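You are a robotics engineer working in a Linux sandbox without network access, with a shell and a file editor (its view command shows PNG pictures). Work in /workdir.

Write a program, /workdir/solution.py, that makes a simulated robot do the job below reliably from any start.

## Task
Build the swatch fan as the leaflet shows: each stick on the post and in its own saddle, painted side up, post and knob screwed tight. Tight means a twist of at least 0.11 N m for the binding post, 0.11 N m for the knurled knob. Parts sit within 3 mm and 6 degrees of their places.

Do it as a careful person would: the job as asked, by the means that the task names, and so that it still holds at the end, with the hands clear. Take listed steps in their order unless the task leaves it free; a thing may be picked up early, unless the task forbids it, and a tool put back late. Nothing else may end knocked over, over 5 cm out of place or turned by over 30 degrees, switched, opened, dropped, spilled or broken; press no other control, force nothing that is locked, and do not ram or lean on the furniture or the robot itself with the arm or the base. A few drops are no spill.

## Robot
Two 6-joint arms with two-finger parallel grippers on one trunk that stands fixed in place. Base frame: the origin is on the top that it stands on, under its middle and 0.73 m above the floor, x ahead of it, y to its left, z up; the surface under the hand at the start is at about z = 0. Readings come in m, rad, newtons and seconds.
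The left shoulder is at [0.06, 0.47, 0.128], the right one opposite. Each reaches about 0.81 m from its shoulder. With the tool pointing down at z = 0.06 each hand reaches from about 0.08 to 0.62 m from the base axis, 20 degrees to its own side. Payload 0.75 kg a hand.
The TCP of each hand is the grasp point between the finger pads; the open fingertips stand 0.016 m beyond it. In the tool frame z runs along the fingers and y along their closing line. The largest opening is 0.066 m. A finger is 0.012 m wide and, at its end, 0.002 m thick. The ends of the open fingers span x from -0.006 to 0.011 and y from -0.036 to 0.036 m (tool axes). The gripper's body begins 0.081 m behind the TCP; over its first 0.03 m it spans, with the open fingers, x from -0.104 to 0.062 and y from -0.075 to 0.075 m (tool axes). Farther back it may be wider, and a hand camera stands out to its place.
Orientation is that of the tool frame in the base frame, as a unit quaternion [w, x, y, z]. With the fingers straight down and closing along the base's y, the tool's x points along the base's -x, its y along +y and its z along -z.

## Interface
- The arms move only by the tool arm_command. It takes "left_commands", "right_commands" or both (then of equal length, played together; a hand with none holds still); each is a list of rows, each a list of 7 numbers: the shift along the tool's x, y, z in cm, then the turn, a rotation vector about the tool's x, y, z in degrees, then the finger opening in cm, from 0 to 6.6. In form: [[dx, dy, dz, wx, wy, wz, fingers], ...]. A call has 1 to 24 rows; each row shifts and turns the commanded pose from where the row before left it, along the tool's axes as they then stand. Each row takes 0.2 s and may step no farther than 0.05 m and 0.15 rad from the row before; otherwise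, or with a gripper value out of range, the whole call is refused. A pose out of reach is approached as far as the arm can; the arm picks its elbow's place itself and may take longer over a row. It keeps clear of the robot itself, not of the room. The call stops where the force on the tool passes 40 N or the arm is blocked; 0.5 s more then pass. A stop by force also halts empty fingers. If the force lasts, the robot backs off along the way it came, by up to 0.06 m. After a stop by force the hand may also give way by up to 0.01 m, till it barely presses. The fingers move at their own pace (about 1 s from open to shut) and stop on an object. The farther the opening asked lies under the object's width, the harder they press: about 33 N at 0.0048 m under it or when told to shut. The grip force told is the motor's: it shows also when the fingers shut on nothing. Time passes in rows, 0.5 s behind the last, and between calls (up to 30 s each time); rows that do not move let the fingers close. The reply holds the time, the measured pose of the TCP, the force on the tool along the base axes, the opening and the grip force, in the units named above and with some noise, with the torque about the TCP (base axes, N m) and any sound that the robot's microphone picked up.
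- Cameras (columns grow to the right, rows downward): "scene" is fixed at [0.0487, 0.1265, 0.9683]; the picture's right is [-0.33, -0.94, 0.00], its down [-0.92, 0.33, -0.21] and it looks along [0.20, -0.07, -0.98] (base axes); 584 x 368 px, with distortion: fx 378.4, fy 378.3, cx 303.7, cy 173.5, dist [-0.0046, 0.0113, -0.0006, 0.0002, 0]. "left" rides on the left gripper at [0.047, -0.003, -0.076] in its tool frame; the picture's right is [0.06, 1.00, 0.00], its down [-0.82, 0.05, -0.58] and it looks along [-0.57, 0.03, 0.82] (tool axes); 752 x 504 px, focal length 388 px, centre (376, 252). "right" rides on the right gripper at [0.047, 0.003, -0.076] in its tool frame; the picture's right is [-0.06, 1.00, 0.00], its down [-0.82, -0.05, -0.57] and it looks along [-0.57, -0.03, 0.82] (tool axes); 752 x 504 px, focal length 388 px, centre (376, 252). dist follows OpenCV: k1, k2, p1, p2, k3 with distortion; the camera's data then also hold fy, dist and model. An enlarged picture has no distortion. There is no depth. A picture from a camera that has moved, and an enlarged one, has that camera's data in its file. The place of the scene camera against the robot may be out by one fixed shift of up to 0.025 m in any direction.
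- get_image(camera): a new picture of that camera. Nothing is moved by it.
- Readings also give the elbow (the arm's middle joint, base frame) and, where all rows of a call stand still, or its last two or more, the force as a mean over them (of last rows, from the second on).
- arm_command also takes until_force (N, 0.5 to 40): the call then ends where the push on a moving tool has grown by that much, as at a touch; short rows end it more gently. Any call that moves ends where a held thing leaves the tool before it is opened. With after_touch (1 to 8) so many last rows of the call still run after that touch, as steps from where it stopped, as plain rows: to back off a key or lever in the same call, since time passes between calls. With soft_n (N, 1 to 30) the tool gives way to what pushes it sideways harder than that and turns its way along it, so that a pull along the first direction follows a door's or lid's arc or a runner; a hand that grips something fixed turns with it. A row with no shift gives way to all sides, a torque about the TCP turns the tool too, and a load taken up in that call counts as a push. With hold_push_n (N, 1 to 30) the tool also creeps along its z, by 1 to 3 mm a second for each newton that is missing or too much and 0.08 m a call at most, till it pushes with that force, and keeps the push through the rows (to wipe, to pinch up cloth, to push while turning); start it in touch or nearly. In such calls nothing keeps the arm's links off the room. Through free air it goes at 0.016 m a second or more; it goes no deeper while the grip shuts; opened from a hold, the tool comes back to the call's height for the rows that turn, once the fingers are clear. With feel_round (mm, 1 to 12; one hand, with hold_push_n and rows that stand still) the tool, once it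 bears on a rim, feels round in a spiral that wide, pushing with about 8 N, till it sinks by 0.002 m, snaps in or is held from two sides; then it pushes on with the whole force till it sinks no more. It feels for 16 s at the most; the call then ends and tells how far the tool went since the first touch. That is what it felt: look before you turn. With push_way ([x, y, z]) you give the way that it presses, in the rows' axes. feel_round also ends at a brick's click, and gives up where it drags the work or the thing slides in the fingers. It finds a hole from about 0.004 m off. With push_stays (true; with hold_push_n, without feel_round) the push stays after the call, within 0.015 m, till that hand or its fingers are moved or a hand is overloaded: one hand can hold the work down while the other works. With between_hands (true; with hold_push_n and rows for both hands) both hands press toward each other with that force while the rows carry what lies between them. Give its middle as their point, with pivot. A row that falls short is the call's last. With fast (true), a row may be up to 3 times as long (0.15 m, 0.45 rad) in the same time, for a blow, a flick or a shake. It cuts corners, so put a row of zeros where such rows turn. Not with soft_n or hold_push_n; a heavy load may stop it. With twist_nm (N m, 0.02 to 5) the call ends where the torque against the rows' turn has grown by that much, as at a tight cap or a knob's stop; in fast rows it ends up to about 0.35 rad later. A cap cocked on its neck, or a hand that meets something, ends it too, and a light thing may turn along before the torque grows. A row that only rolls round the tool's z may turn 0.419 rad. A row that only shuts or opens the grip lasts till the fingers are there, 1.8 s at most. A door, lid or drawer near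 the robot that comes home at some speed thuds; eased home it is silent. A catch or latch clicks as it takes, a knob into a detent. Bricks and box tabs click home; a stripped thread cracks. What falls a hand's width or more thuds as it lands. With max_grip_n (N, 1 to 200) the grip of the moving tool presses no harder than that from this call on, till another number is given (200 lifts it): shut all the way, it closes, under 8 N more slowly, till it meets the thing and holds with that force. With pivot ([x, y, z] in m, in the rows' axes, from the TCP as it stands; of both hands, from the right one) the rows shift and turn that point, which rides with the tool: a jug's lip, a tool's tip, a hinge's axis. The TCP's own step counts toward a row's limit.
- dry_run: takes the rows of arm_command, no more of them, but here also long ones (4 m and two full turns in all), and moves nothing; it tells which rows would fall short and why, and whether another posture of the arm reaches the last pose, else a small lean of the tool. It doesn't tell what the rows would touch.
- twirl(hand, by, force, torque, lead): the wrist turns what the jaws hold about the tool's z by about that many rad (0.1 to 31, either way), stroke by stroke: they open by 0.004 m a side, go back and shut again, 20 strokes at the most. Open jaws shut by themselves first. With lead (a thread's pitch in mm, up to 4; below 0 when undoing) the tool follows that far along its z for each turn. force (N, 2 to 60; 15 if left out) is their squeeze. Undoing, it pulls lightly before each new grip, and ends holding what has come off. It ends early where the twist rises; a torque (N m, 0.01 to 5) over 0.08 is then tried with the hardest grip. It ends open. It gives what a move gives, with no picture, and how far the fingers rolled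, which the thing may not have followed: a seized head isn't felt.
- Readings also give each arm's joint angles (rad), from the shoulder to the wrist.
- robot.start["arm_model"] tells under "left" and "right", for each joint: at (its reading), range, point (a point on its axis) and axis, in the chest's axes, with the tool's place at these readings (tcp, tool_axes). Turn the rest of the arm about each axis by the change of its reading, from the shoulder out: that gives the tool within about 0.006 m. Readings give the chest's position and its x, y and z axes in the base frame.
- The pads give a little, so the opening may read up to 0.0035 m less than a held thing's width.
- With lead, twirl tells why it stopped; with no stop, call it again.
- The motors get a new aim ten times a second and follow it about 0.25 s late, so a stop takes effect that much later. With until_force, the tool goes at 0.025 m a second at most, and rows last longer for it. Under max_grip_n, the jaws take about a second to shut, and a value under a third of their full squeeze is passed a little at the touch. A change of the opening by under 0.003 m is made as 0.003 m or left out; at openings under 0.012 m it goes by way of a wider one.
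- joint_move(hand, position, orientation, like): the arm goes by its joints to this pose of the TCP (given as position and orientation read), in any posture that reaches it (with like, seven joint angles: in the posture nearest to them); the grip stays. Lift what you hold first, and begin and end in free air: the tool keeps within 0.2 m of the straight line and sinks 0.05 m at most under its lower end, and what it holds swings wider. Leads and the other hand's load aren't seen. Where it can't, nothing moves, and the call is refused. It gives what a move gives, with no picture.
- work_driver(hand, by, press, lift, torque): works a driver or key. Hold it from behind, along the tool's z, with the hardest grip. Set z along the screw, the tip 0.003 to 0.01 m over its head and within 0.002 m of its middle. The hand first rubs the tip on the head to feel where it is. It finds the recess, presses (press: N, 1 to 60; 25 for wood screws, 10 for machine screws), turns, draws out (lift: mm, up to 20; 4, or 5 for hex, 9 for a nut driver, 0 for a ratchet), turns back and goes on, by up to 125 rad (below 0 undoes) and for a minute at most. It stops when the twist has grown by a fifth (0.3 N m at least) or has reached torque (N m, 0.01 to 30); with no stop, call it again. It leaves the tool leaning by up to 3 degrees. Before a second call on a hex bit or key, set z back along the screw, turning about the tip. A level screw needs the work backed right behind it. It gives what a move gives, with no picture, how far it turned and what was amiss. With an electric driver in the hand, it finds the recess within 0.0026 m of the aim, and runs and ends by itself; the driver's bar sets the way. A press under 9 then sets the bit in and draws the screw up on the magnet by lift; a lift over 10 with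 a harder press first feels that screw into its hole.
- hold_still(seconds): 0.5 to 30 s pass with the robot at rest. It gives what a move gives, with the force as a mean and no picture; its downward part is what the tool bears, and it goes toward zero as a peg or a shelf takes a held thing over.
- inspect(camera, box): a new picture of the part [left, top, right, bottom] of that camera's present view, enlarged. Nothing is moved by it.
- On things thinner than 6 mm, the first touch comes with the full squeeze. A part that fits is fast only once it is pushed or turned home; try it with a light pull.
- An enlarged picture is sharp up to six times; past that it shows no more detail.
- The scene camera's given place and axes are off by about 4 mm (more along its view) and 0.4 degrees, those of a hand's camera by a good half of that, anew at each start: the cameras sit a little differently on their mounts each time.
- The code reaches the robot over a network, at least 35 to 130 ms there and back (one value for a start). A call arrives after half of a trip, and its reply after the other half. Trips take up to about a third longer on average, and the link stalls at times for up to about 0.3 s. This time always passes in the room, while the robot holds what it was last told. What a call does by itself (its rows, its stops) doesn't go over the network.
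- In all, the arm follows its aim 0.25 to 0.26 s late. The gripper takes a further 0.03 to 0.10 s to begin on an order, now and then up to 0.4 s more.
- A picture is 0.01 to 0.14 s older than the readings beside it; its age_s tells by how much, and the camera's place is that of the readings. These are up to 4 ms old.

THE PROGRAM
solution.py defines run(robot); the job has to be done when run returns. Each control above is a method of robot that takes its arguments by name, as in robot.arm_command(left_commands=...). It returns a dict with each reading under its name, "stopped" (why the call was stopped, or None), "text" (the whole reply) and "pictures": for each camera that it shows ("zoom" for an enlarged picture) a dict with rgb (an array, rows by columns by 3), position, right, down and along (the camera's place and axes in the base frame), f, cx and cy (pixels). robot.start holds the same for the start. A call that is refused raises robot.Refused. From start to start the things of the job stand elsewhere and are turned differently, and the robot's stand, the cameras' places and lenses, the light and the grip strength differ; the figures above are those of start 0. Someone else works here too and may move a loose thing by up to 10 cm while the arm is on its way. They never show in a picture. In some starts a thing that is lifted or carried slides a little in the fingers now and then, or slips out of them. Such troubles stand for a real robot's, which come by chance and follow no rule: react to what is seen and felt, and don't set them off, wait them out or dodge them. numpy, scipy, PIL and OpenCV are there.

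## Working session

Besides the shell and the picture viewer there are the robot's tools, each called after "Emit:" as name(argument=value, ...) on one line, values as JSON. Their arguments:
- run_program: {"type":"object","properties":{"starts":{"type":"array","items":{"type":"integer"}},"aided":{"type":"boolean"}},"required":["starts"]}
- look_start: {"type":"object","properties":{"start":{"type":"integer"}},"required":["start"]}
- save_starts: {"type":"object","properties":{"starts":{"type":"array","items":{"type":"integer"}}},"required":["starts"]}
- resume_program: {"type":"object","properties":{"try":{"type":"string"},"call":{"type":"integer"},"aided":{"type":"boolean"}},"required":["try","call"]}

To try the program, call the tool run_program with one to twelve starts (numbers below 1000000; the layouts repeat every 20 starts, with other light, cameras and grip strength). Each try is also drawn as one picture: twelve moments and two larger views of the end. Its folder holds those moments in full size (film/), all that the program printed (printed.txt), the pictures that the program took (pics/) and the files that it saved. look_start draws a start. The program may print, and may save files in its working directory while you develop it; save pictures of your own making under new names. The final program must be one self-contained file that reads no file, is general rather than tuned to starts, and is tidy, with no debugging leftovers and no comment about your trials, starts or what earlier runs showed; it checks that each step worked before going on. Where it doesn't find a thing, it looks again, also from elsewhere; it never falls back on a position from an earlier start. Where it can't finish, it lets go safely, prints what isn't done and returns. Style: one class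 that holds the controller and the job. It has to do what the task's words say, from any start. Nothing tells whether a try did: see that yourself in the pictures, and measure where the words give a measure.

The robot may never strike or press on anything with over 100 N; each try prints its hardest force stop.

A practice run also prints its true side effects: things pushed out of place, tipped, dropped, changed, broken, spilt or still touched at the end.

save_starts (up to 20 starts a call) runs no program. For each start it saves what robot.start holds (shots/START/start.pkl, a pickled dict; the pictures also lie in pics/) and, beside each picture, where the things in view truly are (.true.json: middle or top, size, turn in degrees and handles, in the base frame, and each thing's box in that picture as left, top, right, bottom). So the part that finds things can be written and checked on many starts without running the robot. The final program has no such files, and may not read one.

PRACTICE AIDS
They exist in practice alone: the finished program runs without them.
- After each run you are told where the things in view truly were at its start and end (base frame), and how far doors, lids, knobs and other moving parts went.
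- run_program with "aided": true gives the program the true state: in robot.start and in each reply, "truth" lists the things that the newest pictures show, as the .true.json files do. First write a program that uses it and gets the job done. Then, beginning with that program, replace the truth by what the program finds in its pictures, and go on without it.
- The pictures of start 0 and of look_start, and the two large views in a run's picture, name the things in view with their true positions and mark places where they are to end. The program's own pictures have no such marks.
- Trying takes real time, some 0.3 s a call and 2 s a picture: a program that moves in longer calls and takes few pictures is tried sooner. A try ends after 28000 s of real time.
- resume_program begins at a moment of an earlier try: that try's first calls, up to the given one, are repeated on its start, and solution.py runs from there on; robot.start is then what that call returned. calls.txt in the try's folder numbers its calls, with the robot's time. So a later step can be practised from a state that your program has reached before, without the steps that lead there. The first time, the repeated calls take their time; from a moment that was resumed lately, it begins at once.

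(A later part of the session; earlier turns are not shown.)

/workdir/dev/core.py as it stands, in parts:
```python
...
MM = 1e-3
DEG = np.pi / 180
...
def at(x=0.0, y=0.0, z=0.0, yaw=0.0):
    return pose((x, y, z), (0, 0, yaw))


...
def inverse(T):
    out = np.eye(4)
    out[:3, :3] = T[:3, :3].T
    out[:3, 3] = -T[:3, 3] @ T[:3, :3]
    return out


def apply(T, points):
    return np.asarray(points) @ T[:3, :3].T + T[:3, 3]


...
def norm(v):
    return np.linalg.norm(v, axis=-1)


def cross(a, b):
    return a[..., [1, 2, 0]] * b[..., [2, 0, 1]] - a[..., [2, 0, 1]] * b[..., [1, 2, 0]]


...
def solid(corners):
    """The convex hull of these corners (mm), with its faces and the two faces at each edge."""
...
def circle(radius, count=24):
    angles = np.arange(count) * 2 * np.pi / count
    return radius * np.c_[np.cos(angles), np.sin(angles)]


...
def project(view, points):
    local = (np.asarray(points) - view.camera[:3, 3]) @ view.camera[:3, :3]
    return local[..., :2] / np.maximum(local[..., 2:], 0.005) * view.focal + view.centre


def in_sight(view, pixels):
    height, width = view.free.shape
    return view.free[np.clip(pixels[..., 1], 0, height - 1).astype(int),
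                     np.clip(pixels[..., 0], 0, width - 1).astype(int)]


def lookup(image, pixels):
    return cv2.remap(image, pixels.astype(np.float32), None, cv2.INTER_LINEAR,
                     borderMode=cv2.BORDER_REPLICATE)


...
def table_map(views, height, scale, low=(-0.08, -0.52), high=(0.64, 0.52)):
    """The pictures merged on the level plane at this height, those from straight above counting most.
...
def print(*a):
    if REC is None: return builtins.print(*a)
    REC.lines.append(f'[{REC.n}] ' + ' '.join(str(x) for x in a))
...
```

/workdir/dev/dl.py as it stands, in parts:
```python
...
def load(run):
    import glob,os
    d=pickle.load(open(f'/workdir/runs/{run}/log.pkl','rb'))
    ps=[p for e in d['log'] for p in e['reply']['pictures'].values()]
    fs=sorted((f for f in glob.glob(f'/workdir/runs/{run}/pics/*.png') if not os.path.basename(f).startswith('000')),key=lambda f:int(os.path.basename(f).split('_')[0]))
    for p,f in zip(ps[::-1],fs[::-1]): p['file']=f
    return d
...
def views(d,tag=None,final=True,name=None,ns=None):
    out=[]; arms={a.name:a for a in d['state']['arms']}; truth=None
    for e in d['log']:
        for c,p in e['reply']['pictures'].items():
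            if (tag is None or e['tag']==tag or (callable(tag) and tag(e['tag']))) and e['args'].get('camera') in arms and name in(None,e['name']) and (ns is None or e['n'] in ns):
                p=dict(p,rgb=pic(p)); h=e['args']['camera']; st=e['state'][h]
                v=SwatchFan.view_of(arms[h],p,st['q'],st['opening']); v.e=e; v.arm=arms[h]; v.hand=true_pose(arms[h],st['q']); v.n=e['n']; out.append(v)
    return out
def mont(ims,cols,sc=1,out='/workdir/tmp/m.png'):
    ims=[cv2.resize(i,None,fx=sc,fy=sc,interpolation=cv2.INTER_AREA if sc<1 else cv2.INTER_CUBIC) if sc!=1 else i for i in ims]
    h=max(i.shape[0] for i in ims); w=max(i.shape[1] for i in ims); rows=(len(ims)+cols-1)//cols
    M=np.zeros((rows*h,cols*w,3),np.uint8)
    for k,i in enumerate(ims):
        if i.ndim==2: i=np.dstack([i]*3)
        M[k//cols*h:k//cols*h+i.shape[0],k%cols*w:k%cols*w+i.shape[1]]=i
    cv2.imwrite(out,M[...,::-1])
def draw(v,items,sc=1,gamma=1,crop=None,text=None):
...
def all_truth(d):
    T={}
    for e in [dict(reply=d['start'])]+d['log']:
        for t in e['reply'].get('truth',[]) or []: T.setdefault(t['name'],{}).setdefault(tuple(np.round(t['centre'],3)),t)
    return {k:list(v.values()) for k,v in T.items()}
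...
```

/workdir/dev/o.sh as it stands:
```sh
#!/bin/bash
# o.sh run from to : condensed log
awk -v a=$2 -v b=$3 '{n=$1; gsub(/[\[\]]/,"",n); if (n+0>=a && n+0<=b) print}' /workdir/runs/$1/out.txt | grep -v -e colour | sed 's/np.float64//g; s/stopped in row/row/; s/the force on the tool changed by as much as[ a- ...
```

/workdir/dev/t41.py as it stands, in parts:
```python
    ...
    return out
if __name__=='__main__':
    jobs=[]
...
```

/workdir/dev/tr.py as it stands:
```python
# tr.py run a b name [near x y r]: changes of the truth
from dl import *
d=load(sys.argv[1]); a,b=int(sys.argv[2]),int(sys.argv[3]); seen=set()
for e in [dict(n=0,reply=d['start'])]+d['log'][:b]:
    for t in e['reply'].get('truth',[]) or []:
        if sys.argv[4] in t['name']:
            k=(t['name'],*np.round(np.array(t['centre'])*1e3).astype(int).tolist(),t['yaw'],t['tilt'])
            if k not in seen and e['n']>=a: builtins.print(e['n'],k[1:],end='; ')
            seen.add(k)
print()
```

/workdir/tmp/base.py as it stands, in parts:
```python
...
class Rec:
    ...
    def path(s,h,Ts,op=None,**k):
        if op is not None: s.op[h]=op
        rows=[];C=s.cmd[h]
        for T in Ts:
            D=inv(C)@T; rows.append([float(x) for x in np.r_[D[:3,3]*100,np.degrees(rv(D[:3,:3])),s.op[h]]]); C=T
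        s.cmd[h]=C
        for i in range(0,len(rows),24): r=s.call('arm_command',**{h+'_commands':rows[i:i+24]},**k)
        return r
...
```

```bash
cd /workdir/dev; cat > t50.py <<'E'
from dl import *
L=pickle.load(open('tall.pkl','rb'))
r=sys.argv[1]; s=int(r.split('start')[1])%20
d=load(r); t=L[s]['leaflet']
F=at(t['centre'][0],t['centre'][1],0,(t['yaw']+90)*DEG)@at(-0.0965)
B=[solid([(x+dx,y,z) for x,z in ((0,0),(134,265)) for dx in (0,2) for y in (-210,210)])]
ns=[e['n'] for e in d['log'][:80] if e['name']=='get_image']
vs=[v for v in views(d,ns=ns) if v.camera[2,3]>0.33]
mont([draw(v,[(B,F)],1,1,text=v.n) for v in vs[:16]],4,0.64)
E
python t50.py 033_start102
```

```text
(no output)
```

View /workdir/tmp/m.png

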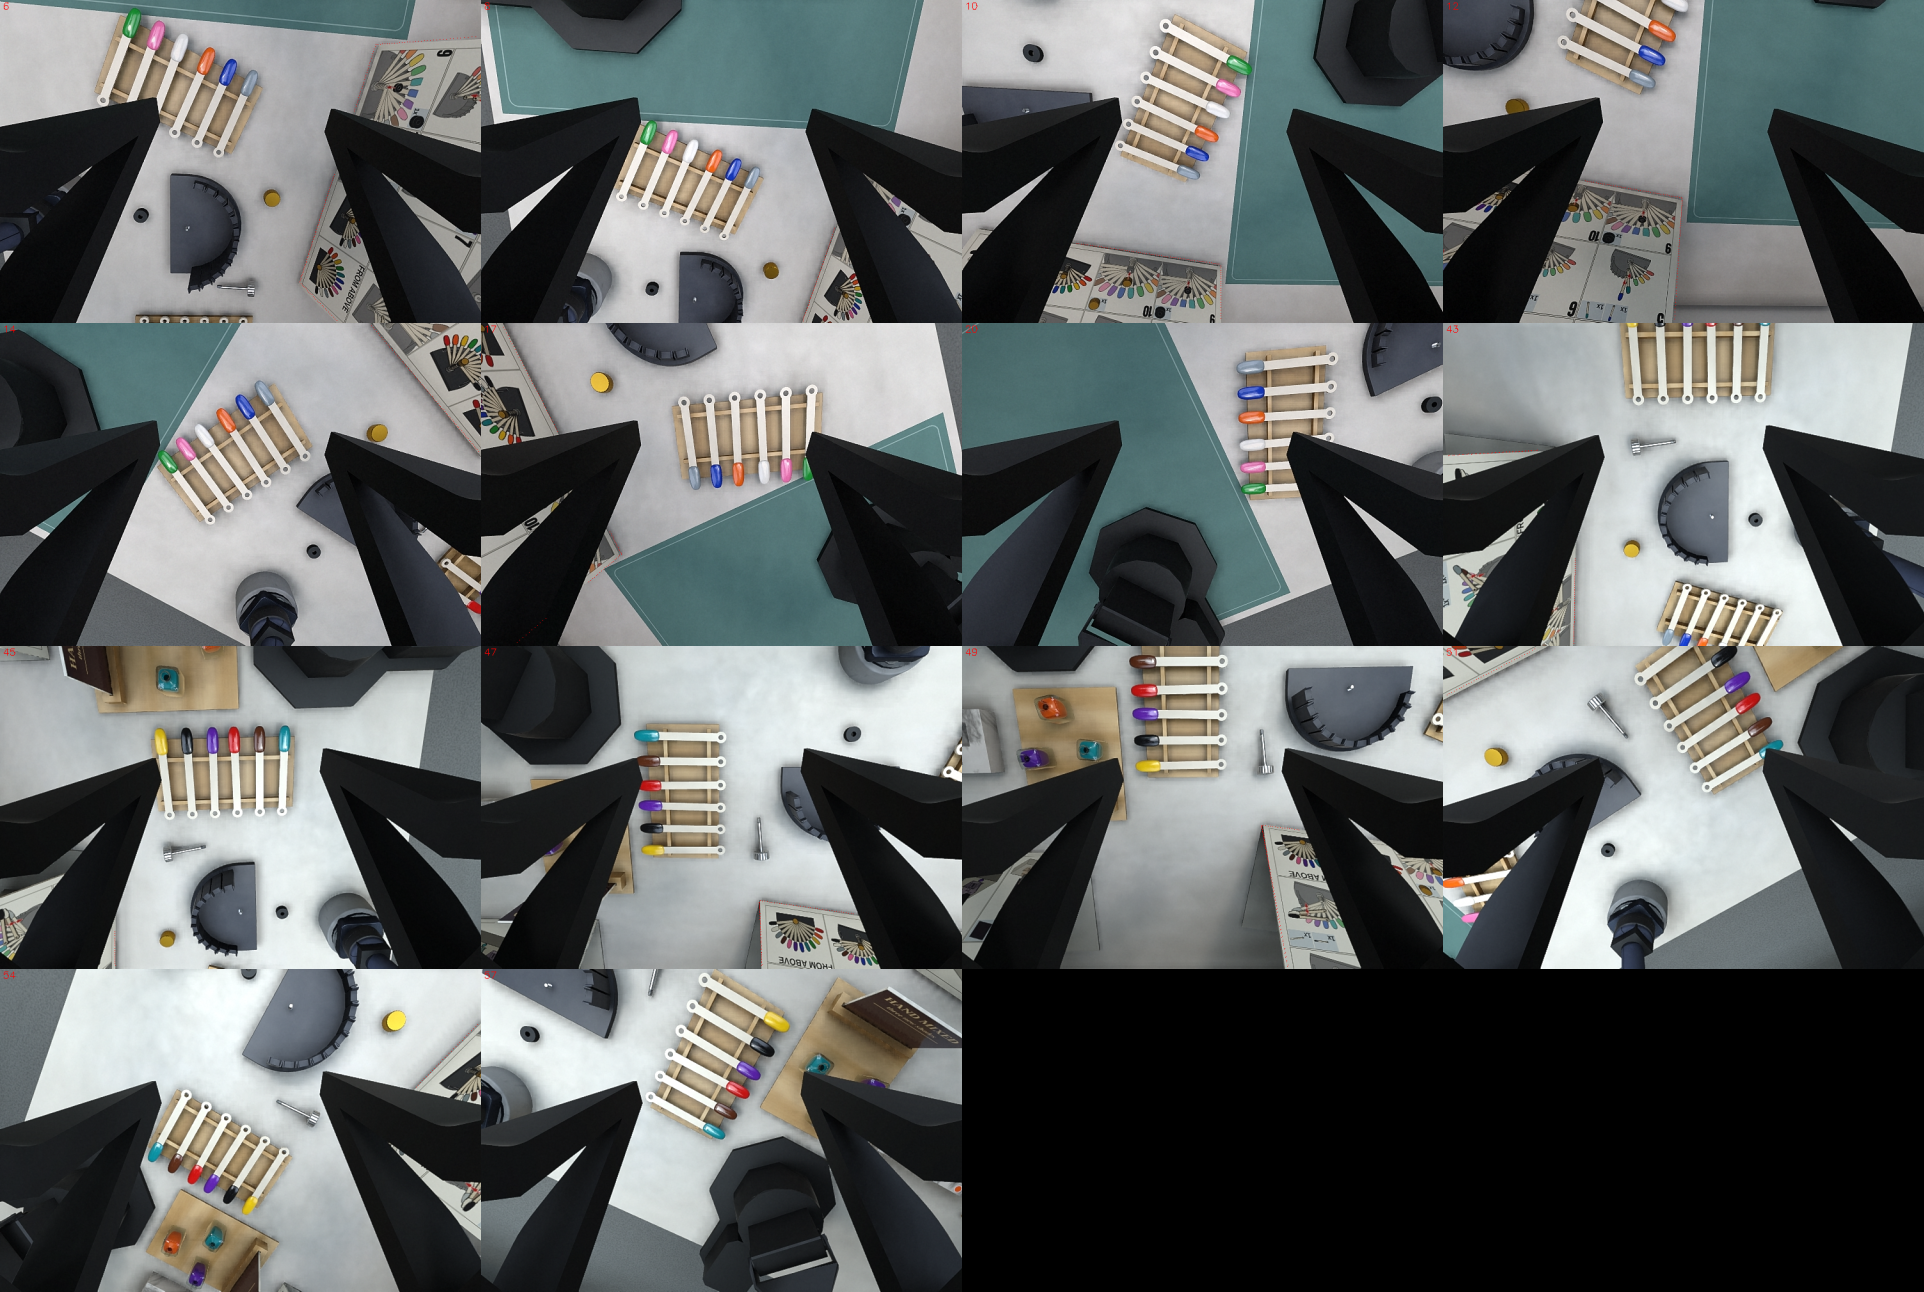

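```bash
cd /workdir/dev; cat > t51.py <<'E'
from dl import *
L=pickle.load(open('tall.pkl','rb')); ims=[]
for r in sys.argv[1:]:
    s=int(r.split('start')[1])%20
    d=load(r); t=L[s]['leaflet']
    F=at(t['centre'][0],t['centre'][1],0,(t['yaw']+90)*DEG)@at(-0.0965)
    ns=[e['n'] for e in d['log'][:80] if e['name']=='get_image']
    vs=views(d,ns=ns)
    a,b=np.meshgrid(np.arange(0.25,-0.25,-0.0007),np.arange(0.32,-0.03,-0.0007))
    P=apply(F,np.dstack([b*134/297,a,b*265/297]))
    acc=0;w=1e-6
    for v in vs:
        px=project(v,P); m=in_sight(v,px)[...,None]; acc=acc+lookup(v.rgb,px)*m*1.; w=w+m
    ims.append((acc/w).astype(np.uint8))
    names={k:v[0]['size'] for k,v in all_truth(d).items()}
builtins.print(names)
mont(ims,2,1)
E
python t51.py 033_start102 032_start4 033_start113 032_start19; grep -rl "POLISH\|polish trio" ../shots/*/pics/*.true.json | head -3; python - <<'E'
import glob,json
N={}
for f in glob.glob('/workdir/shots/*/pics/*.true.json'):
    j=json.load(open(f))
    for t in (j if isinstance(j,list) else j.get('things',j)): N.setdefault(t['name'],[]).append((t['centre'],t['size']))
for k,v in N.items(): print(k,len(v),v[0])
E
```

```text
{'swatch stick': [0.136, 0.017, 0.005], 'spacer collar': [0.022, 0.022, 0.009], 'binding post': [0.025, 0.025, 0.068], 'knurled knob': [0.026, 0.026, 0.014], 'stick rest': [0.11, 0.215, 0.015], 'header sign': [0.11, 0.003, 0.115], 'fan stand': [0.176, 0.116, 0.064], 'open polish bottle': [0.029, 0.029, 0.053], 'leaflet': [0.42, 0.193, 0.265]}
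swatch stick 720 ([0.229, -0.113, 0.018], [0.136, 0.017, 0.005])
spacer collar 60 ([0.379, 0.101, 0.005], [0.022, 0.022, 0.009])
binding post 60 ([0.507, 0.369, 0.008], [0.025, 0.025, 0.068])
knurled knob 60 ([0.112, 0.196, 0.007], [0.026, 0.026, 0.014])
fan stand 27 ([0.275, 0.115, 0.032], [0.176, 0.116, 0.064])
stick rest 18 ([0.267, -0.188, 0.008], [0.11, 0.215, 0.015])
leaflet 15 ([0.54, -0.1, 0.133], [0.42, 0.193, 0.265])
```

View /workdir/tmp/m.png

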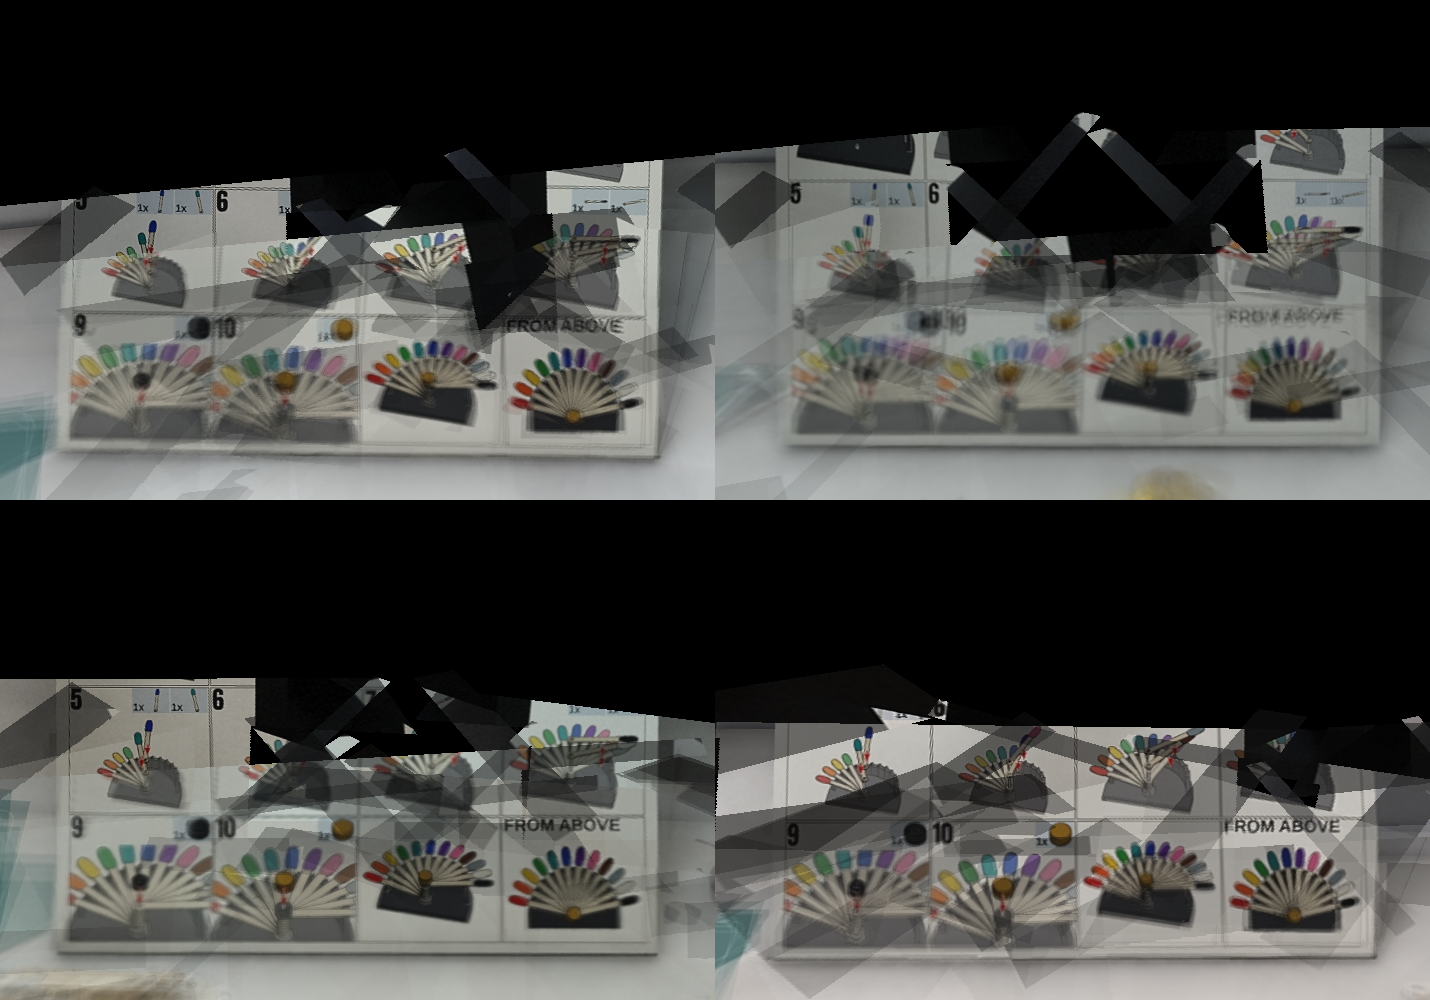

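```bash
cd /workdir/dev; cat > t52.py <<'E'
from dl import *
from itertools import combinations
def tall_points(views):
    sift, seen, points = cv2.SIFT_create(1200, contrastThreshold=0.025), [], []
    for view in views:
        marks, looks = sift.detectAndCompute(view.rgb, view.free.astype(np.uint8))
        rays = np.c_[(cv2.KeyPoint_convert(marks) - view.centre) / view.focal, np.ones(len(marks))] @ view.camera[:3, :3].T
        seen.append((view.camera[:3, 3], rays / norm(rays)[:, None], looks / norm(looks)[:, None]))
    for (eye, rays, looks), (other_eye, other_rays, other_looks) in combinations(seen, 2):
        likeness = looks @ other_looks.T
        match = likeness.argmax(1)
        sure = (likeness.argmax(0)[match] == np.arange(len(match))) & (likeness.max(1) > 0.93)
        a, b = rays[sure], other_rays[match[sure]]
        normal = cross(a, b); base = other_eye - eye
        near = eye + a * ((cross(base[None], b) * normal).sum(1) / norm(normal) ** 2)[:, None]
        ahead = ((near - eye) * a).sum(1) > 0.1
        points += list(near[(abs(normal @ base) < 3 * MM * norm(normal)) & (norm(normal) > 0.2) & ahead])
    return np.array(points)
if __name__=='__main__':
  L=pickle.load(open('tall.pkl','rb')); ims=[]
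  for r in sys.argv[1:]:
    s=int(r.split('start')[1])%20
    d=load(r)
    ns=[e['n'] for e in d['log'][:80] if e['name']=='get_image']
    vs=views(d,ns=ns); t0=time.time(); P=tall_points(vs); P=P[(P[:,2]>0.025)&(P[:,2]<0.3)]
    n=np.array([len(x) for x in cKDTree(P).query_ball_point(P,0.012)])
    builtins.print(r,len(vs),len(P),(n>=4).sum(),time.time()-t0)
    im=np.full((420,640,3),255,np.uint8)
    px=lambda p:(int(320-p[1]*450),int(370-p[0]*450))
    for p,k in zip(P,n): cv2.circle(im,px(p),1 if k<4 else 2,(190,190,190) if k<4 else (int(min(255,p[2]*1200)),0,int(max(0,255-p[2]*1200))),-1)
    if 'leaflet' in L[s] if s in L else 0:
        t=L[s]['leaflet']; F=at(t['centre'][0],t['centre'][1],0,(t['yaw']+90)*DEG)@at(-0.0965)
        cv2.polylines(im,[np.array([px(p) for p in apply(F,[(0,-.21,0),(0,.21,0),(.193,.21,0),(.193,-.21,0)])])],True,(0,160,0))
        Q=apply(inverse(F),P[n>=4]); Q=Q[(abs(Q[:,1])<0.21)&(Q[:,0]>0)&(Q[:,0]<0.2)]; builtins.print('  slope',np.polyfit(Q[:,2],Q[:,0],1)*[1,1e3],Q[:,1].min(),Q[:,1].max(),Q[:,2].max(),len(Q))
    cv2.putText(im,r,(4,14),0,.5,(0,0,0),1); ims.append(im)
  mont(ims,3,1)
E
python t52.py 033_start102 032_start4 033_start113 032_start19 032_start3 033_start100
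```

```text
033_start102 33 744 534 2.4038894176483154
  slope [0.33 5.23] -0.1923140961782169 0.1542472034144765 0.08644252647038064 440
032_start4 33 2032 1518 3.310025691986084
  slope [0.55 3.08] -0.19096394040008247 0.19990112817735808 0.0935020768731098 977
033_start113 33 1252 875 2.6636359691619873
  slope [ 0.51 -1.96] -0.1925790674222614 0.19963767374959 0.07077212430617125 641
032_start19 33 745 557 2.3307034969329834
  slope [ 0.5  -5.76] -0.19484751873061662 0.19571919298678314 0.06901127040324789 365
032_start3 33 2776 2420 2.8976693153381348
  slope [ 0.56 -5.28] -0.1440610187269343 0.20414709360197208 0.09957612644830688 2094
033_start100 33 779 493 2.2996714115142822
  slope [ 0.51 -0.56] -0.17595234758916176 0.2055762536453279 0.057953944011637726 308
```

View /workdir/tmp/m.png

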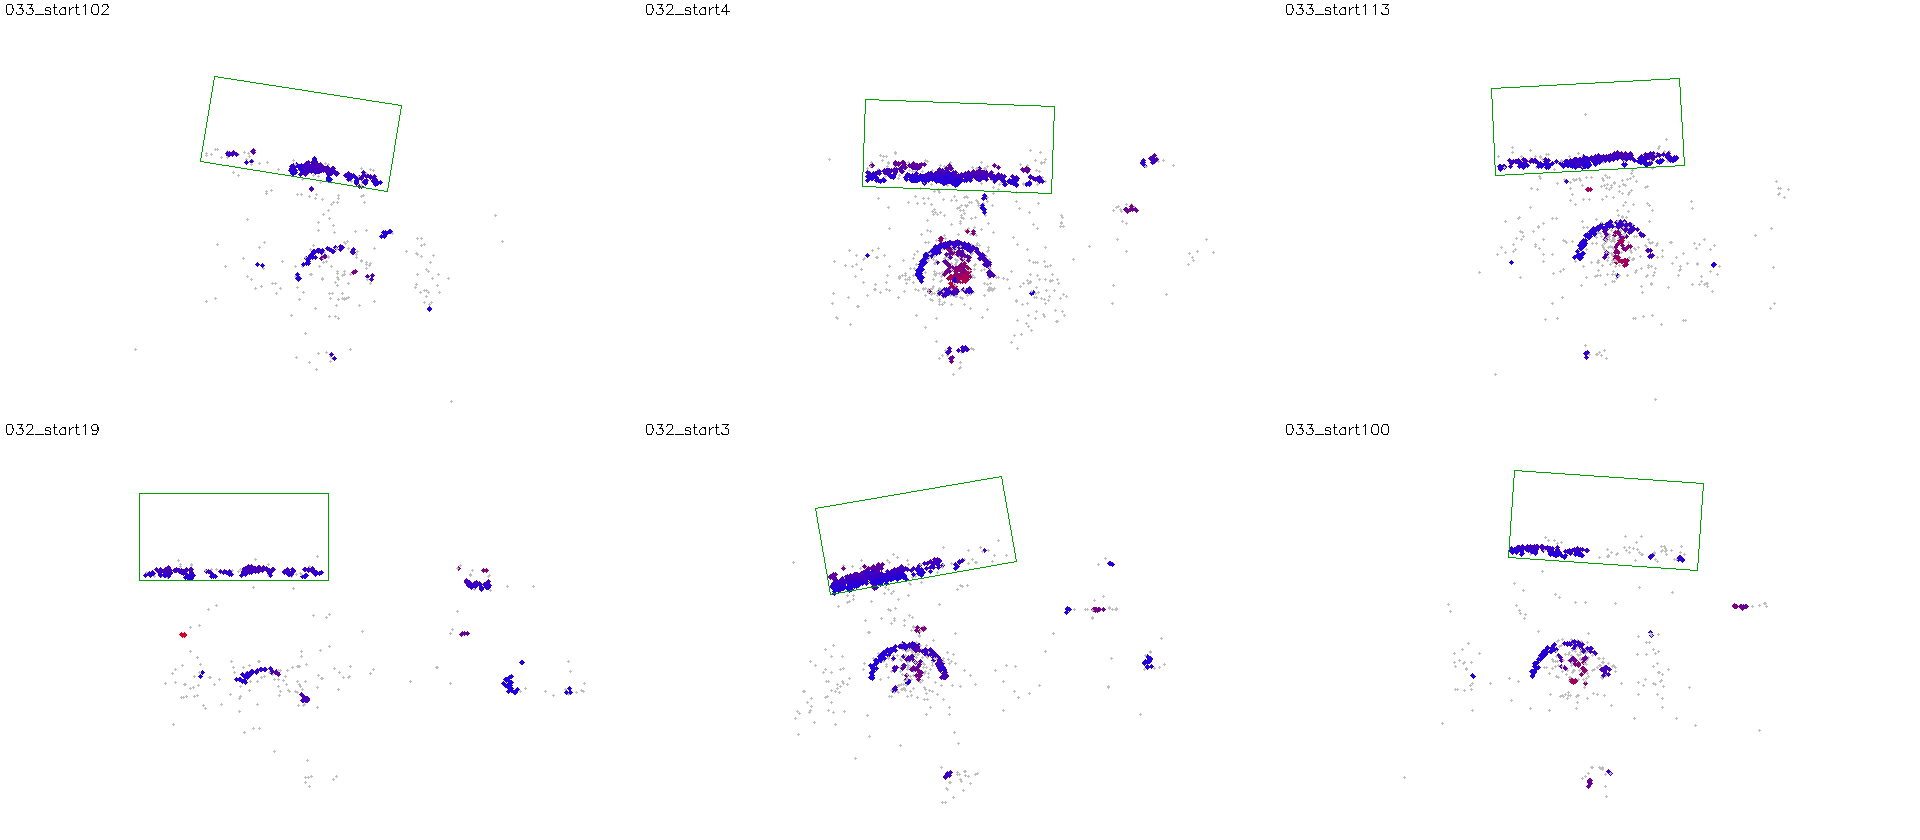

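```bash
cd /workdir/dev; ./o.sh 040_start209 895 1300 170 | grep -v -e ' fan ' | cut -c1-170 | head -50; python tr.py 040_start209 0 2000 knob; python tr.py 040_start216 0 2000 collar; ./o.sh 040_start216 0 2000 150 | grep -e Setback
```

```text
[895] sight collar 0.65 slid [-0. 0.01 0.01 -0.06 0.04 0.07] rel [ -0.16 0.48 -13.74 0.18 -0.02 0.06]
[897] sight collar 0.61 slid [ 0.02 -0.02 -0.04 -0.06 -0.02 0.08] rel [ 0.07 -0.72 -20.14 -0.21 -0.06 -0.03]
[901] place collar 0.67 [ 0.14 -0.55 -0.53 0.2 0.78 0.16]
[901] plan knob ('right', (24.9), 'lean', 0, 'place', array([189., 11., 71.]), 81, 'from', -40)
[906] locate knob 0.58 142 [-0.6 0.05 1.36 -0. 0. 0.84] [0.36 0.16 1.15] z 1.3
[908] locate knob 0.64 173 [-2.51 -0.61 0.53 -0. 0. 0.55] [0.33 0.15 0.84] z 1.8
[911] stop: row 9 (right hand): force[0.0, -5.0, 0.1] [0.17, -0.06, -0.02] []
[913] stop: row 6 (right hand): force[0.3, -1.0, -0.2] [0.09, 0.04, 0.07] []
[914] table at 2.3 seen 1.8
[916] gripped knob 0.0 [-0.29 0.21 0.38 -0.23 -0.09 -0.27]
[916] Setback: the knob is not between the fingers
[954] stock {}
[954] Setback: the knob is nowhere to be seen
[996] stock {}
[996] Setback: the knob is nowhere to be seen
[1036] stock {}
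[1036] Setback: the knob is nowhere to be seen
[1076] stock {'knob': [-64.0, -81.0, 1.0, 0, 0.5]}
[1076] plan knob ('right', (20.8), 'lean', 0, 'place', array([189., 11., 71.]), 121, 'from', 100)
[1077] stop: the right arm fell short [2.6, -7.2, -2.3] [-0.1, -0.02, 0.09] ["right hand out of reach, approached as far as the arm can: row 13 (row 13: the arm would mee
[1078] Setback: the right arm fell short
[1119] stock {'knob': [-64.0, -81.0, 1.0, 0, 0.51]}
[1119] plan knob ('right', (20.3), 'lean', 0, 'place', array([189., 11., 71.]), 81, 'from', 100)
[1120] stop: the right arm fell short [2.7, -6.4, -2.0] [-0.07, -0.09, 0.11] ["right hand out of reach, approached as far as the arm can: row 13 (row 13: the arm would me
[1121] Setback: the right arm fell short
[1128] Not done; these parts are not fitted: knob
0 (16, -102, 7, -158.0, 0); 908 (10, -100, 7, -158.0, 0); 909 (-60, -79, 7, -157.0, 0); 
0 (158, 149, 5, 158.0, 0); 913 (158, 148, 5, 158.0, 0); 914 (158, 148, 29, 158.0, 0); 915 (158, 148, 39, 158.0, 0); 916 (161, 133, 10, -143.0, 90); 
[411] Setback: drop teal
[597] Setback: drop pink
[816] Setback: drop black
[917] Setback: drop collar
[956] Setback: the collar is nowhere to be seen
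[996] Setback: the collar is nowhere to be seen
[1036] Setback: the collar is nowhere to be seen
[1074] Setback: the collar is nowhere to be seen
[1114] Setback: the collar is nowhere to be seen
```

```bash
cd /workdir/dev; grep -a "fell short" ../runs/040_start209/out.txt | cut -c1-500 | head -3; grep -ah "out of reach" ../runs/03[2-9]_*/out.txt ../runs/040_*/out.txt | grep -o "row [0-9]*: [a-z ',-]*" | sed 's/row [0-9]*//' | sort | uniq -c; python - <<'E'
from dl import *
d=load('040_start209')
for e in d['log'][1075:1078]+d['log'][1119:1121]:
    r=e['reply']
    if 'right_position' in r: builtins.print(e['n'],e['name'],len(e['args'].get('right_commands',[])),np.round(np.array(r['right_position'])*1e3),r['right_joint angles'])
ns=[e['n'] for e in d['log'][916:956] if e['name']=='get_image']
vs=views(d,ns=ns)
plan=table_map(vs,0.011,0.002,low=(-0.2,-0.52))
a=(plan.odd*255).astype(np.uint8)
d2=load('040_start216'); ns=[e['n'] for e in d2['log'][917:957] if e['name']=='get_image']
vs2=views(d2,ns=ns); X=np.array([0.161,0.133,0.01]); ims=[]
for v in vs2:
    p=project(v,X)
    if in_sight(v,p) and 40<p[0]<712 and 40<p[1]<464: u,w=p.astype(int); ims.append(cv2.resize(v.rgb[w-40:w+40,u-40:u+40],None,fx=2.6,fy=2.6,interpolation=cv2.INTER_CUBIC))
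b=np.vstack([np.hstack(ims[:3]),np.hstack((ims+ims)[3:6])])
mont([a.T[::-1,::-1].copy(),b],2,1)
E
```

```text
[1077]   stop: the right arm fell short [2.6, -7.2, -2.3] [-0.1, -0.02, 0.09] ["right hand out of reach, approached as far as the arm can: row 13 (row 13: the arm would meet the robot's body; short by 0.004 m and 0.017 rad)"]
[1078] Setback: the right arm fell short
[1120]   stop: the right arm fell short [2.7, -6.4, -2.0] [-0.07, -0.09, 0.11] ["right hand out of reach, approached as far as the arm can: row 13 (row 13: the arm would meet the robot's body; short by 0.006 m and 0.035 rad)"]
      7 : the arm would meet the robot's body
1077 arm_command 16 [  -9. -117.  161.] [1.761, -0.009, 0.0, 1.808, 0.007, 1.288, -0.232]
1078 joint_move 0 [  -9. -116.  161.] [1.761, -0.009, 0.0, 1.808, 0.007, 1.286, -0.23]
1120 arm_command 16 [ -11. -120.  161.] [1.77, -0.017, 0.0, 1.82, 0.003, 1.285, -0.239]
1121 joint_move 0 [ -12. -119.  161.] [1.77, -0.016, 0.0, 1.817, 0.005, 1.285, -0.239]
```

View /workdir/tmp/m.png

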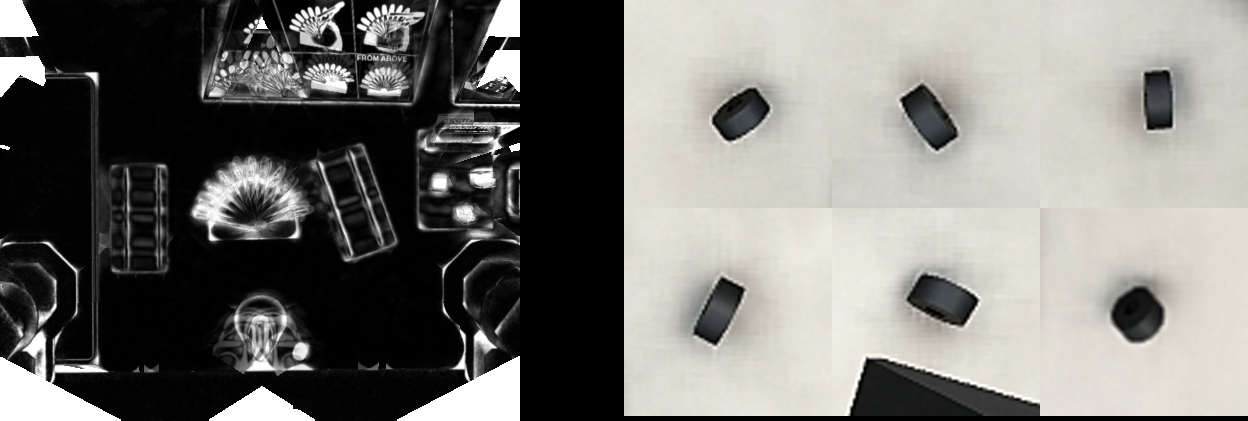

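```bash
cd /workdir/dev; cat > t53.py <<'E'
from dl import *
import glob,os,re
for r in sorted(glob.glob('/workdir/runs/02[78]_start*')+glob.glob('/workdir/runs/03[0239]_start*')+glob.glob('/workdir/runs/040_start*')):
    b=os.path.basename(r)
    try: d=pickle.load(open(f'{r}/log.pkl','rb'))
    except Exception: continue
    ev=[(int(l.split(']')[0][1:]),'inj' if 'drop' in l else 'real') for l in open(f'{r}/out.txt') if 'Setback' in l and ('drop' in l or 'slipped' in l)]
    for n,kind in ev:
        tag=d['log'][n-1]['tag']; 
        nm={'knob':'knurled knob','collar':'spacer collar'}.get(tag)
        z=[round(d['log'][n-2]['reply'].get(h+'_position',[0,0,0])[2]*1e3) for h in('left','right')]
        if kind=='real' or nm:
            T=[t for e in d['log'][n:n+30] for t in e['reply'].get('truth',[]) or [] if t['name']==nm]
            builtins.print(b,n,kind,tag,min(z),(T[-1]['tilt'],T[-1]['centre']) if T else '')
E
python t53.py
```

```text
039_start202 1108 inj collar 78 (0, [0.119, -0.025, 0.005])
039_start205 1047 inj collar 56 (0, [0.403, -0.34, 0.005])
039_start214 955 inj knob 88 (0, [0.459, 0.172, 0.007])
039_start218 1001 inj knob 45 (0, [0.098, 0.029, 0.007])
040_start203 127 real post 113 
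040_start203 182 real post 40 
040_start203 269 real post 34 
040_start208 846 inj collar 68 (0, [0.469, 0.314, 0.005])
040_start211 499 real yellow 128 
040_start215 188 real post 122 
040_start215 1241 real grey 107 
040_start216 917 inj collar 50 (90, [0.161, 0.133, 0.01])
040_start217 989 inj knob 60 (0, [0.072, -0.081, 0.007])
```

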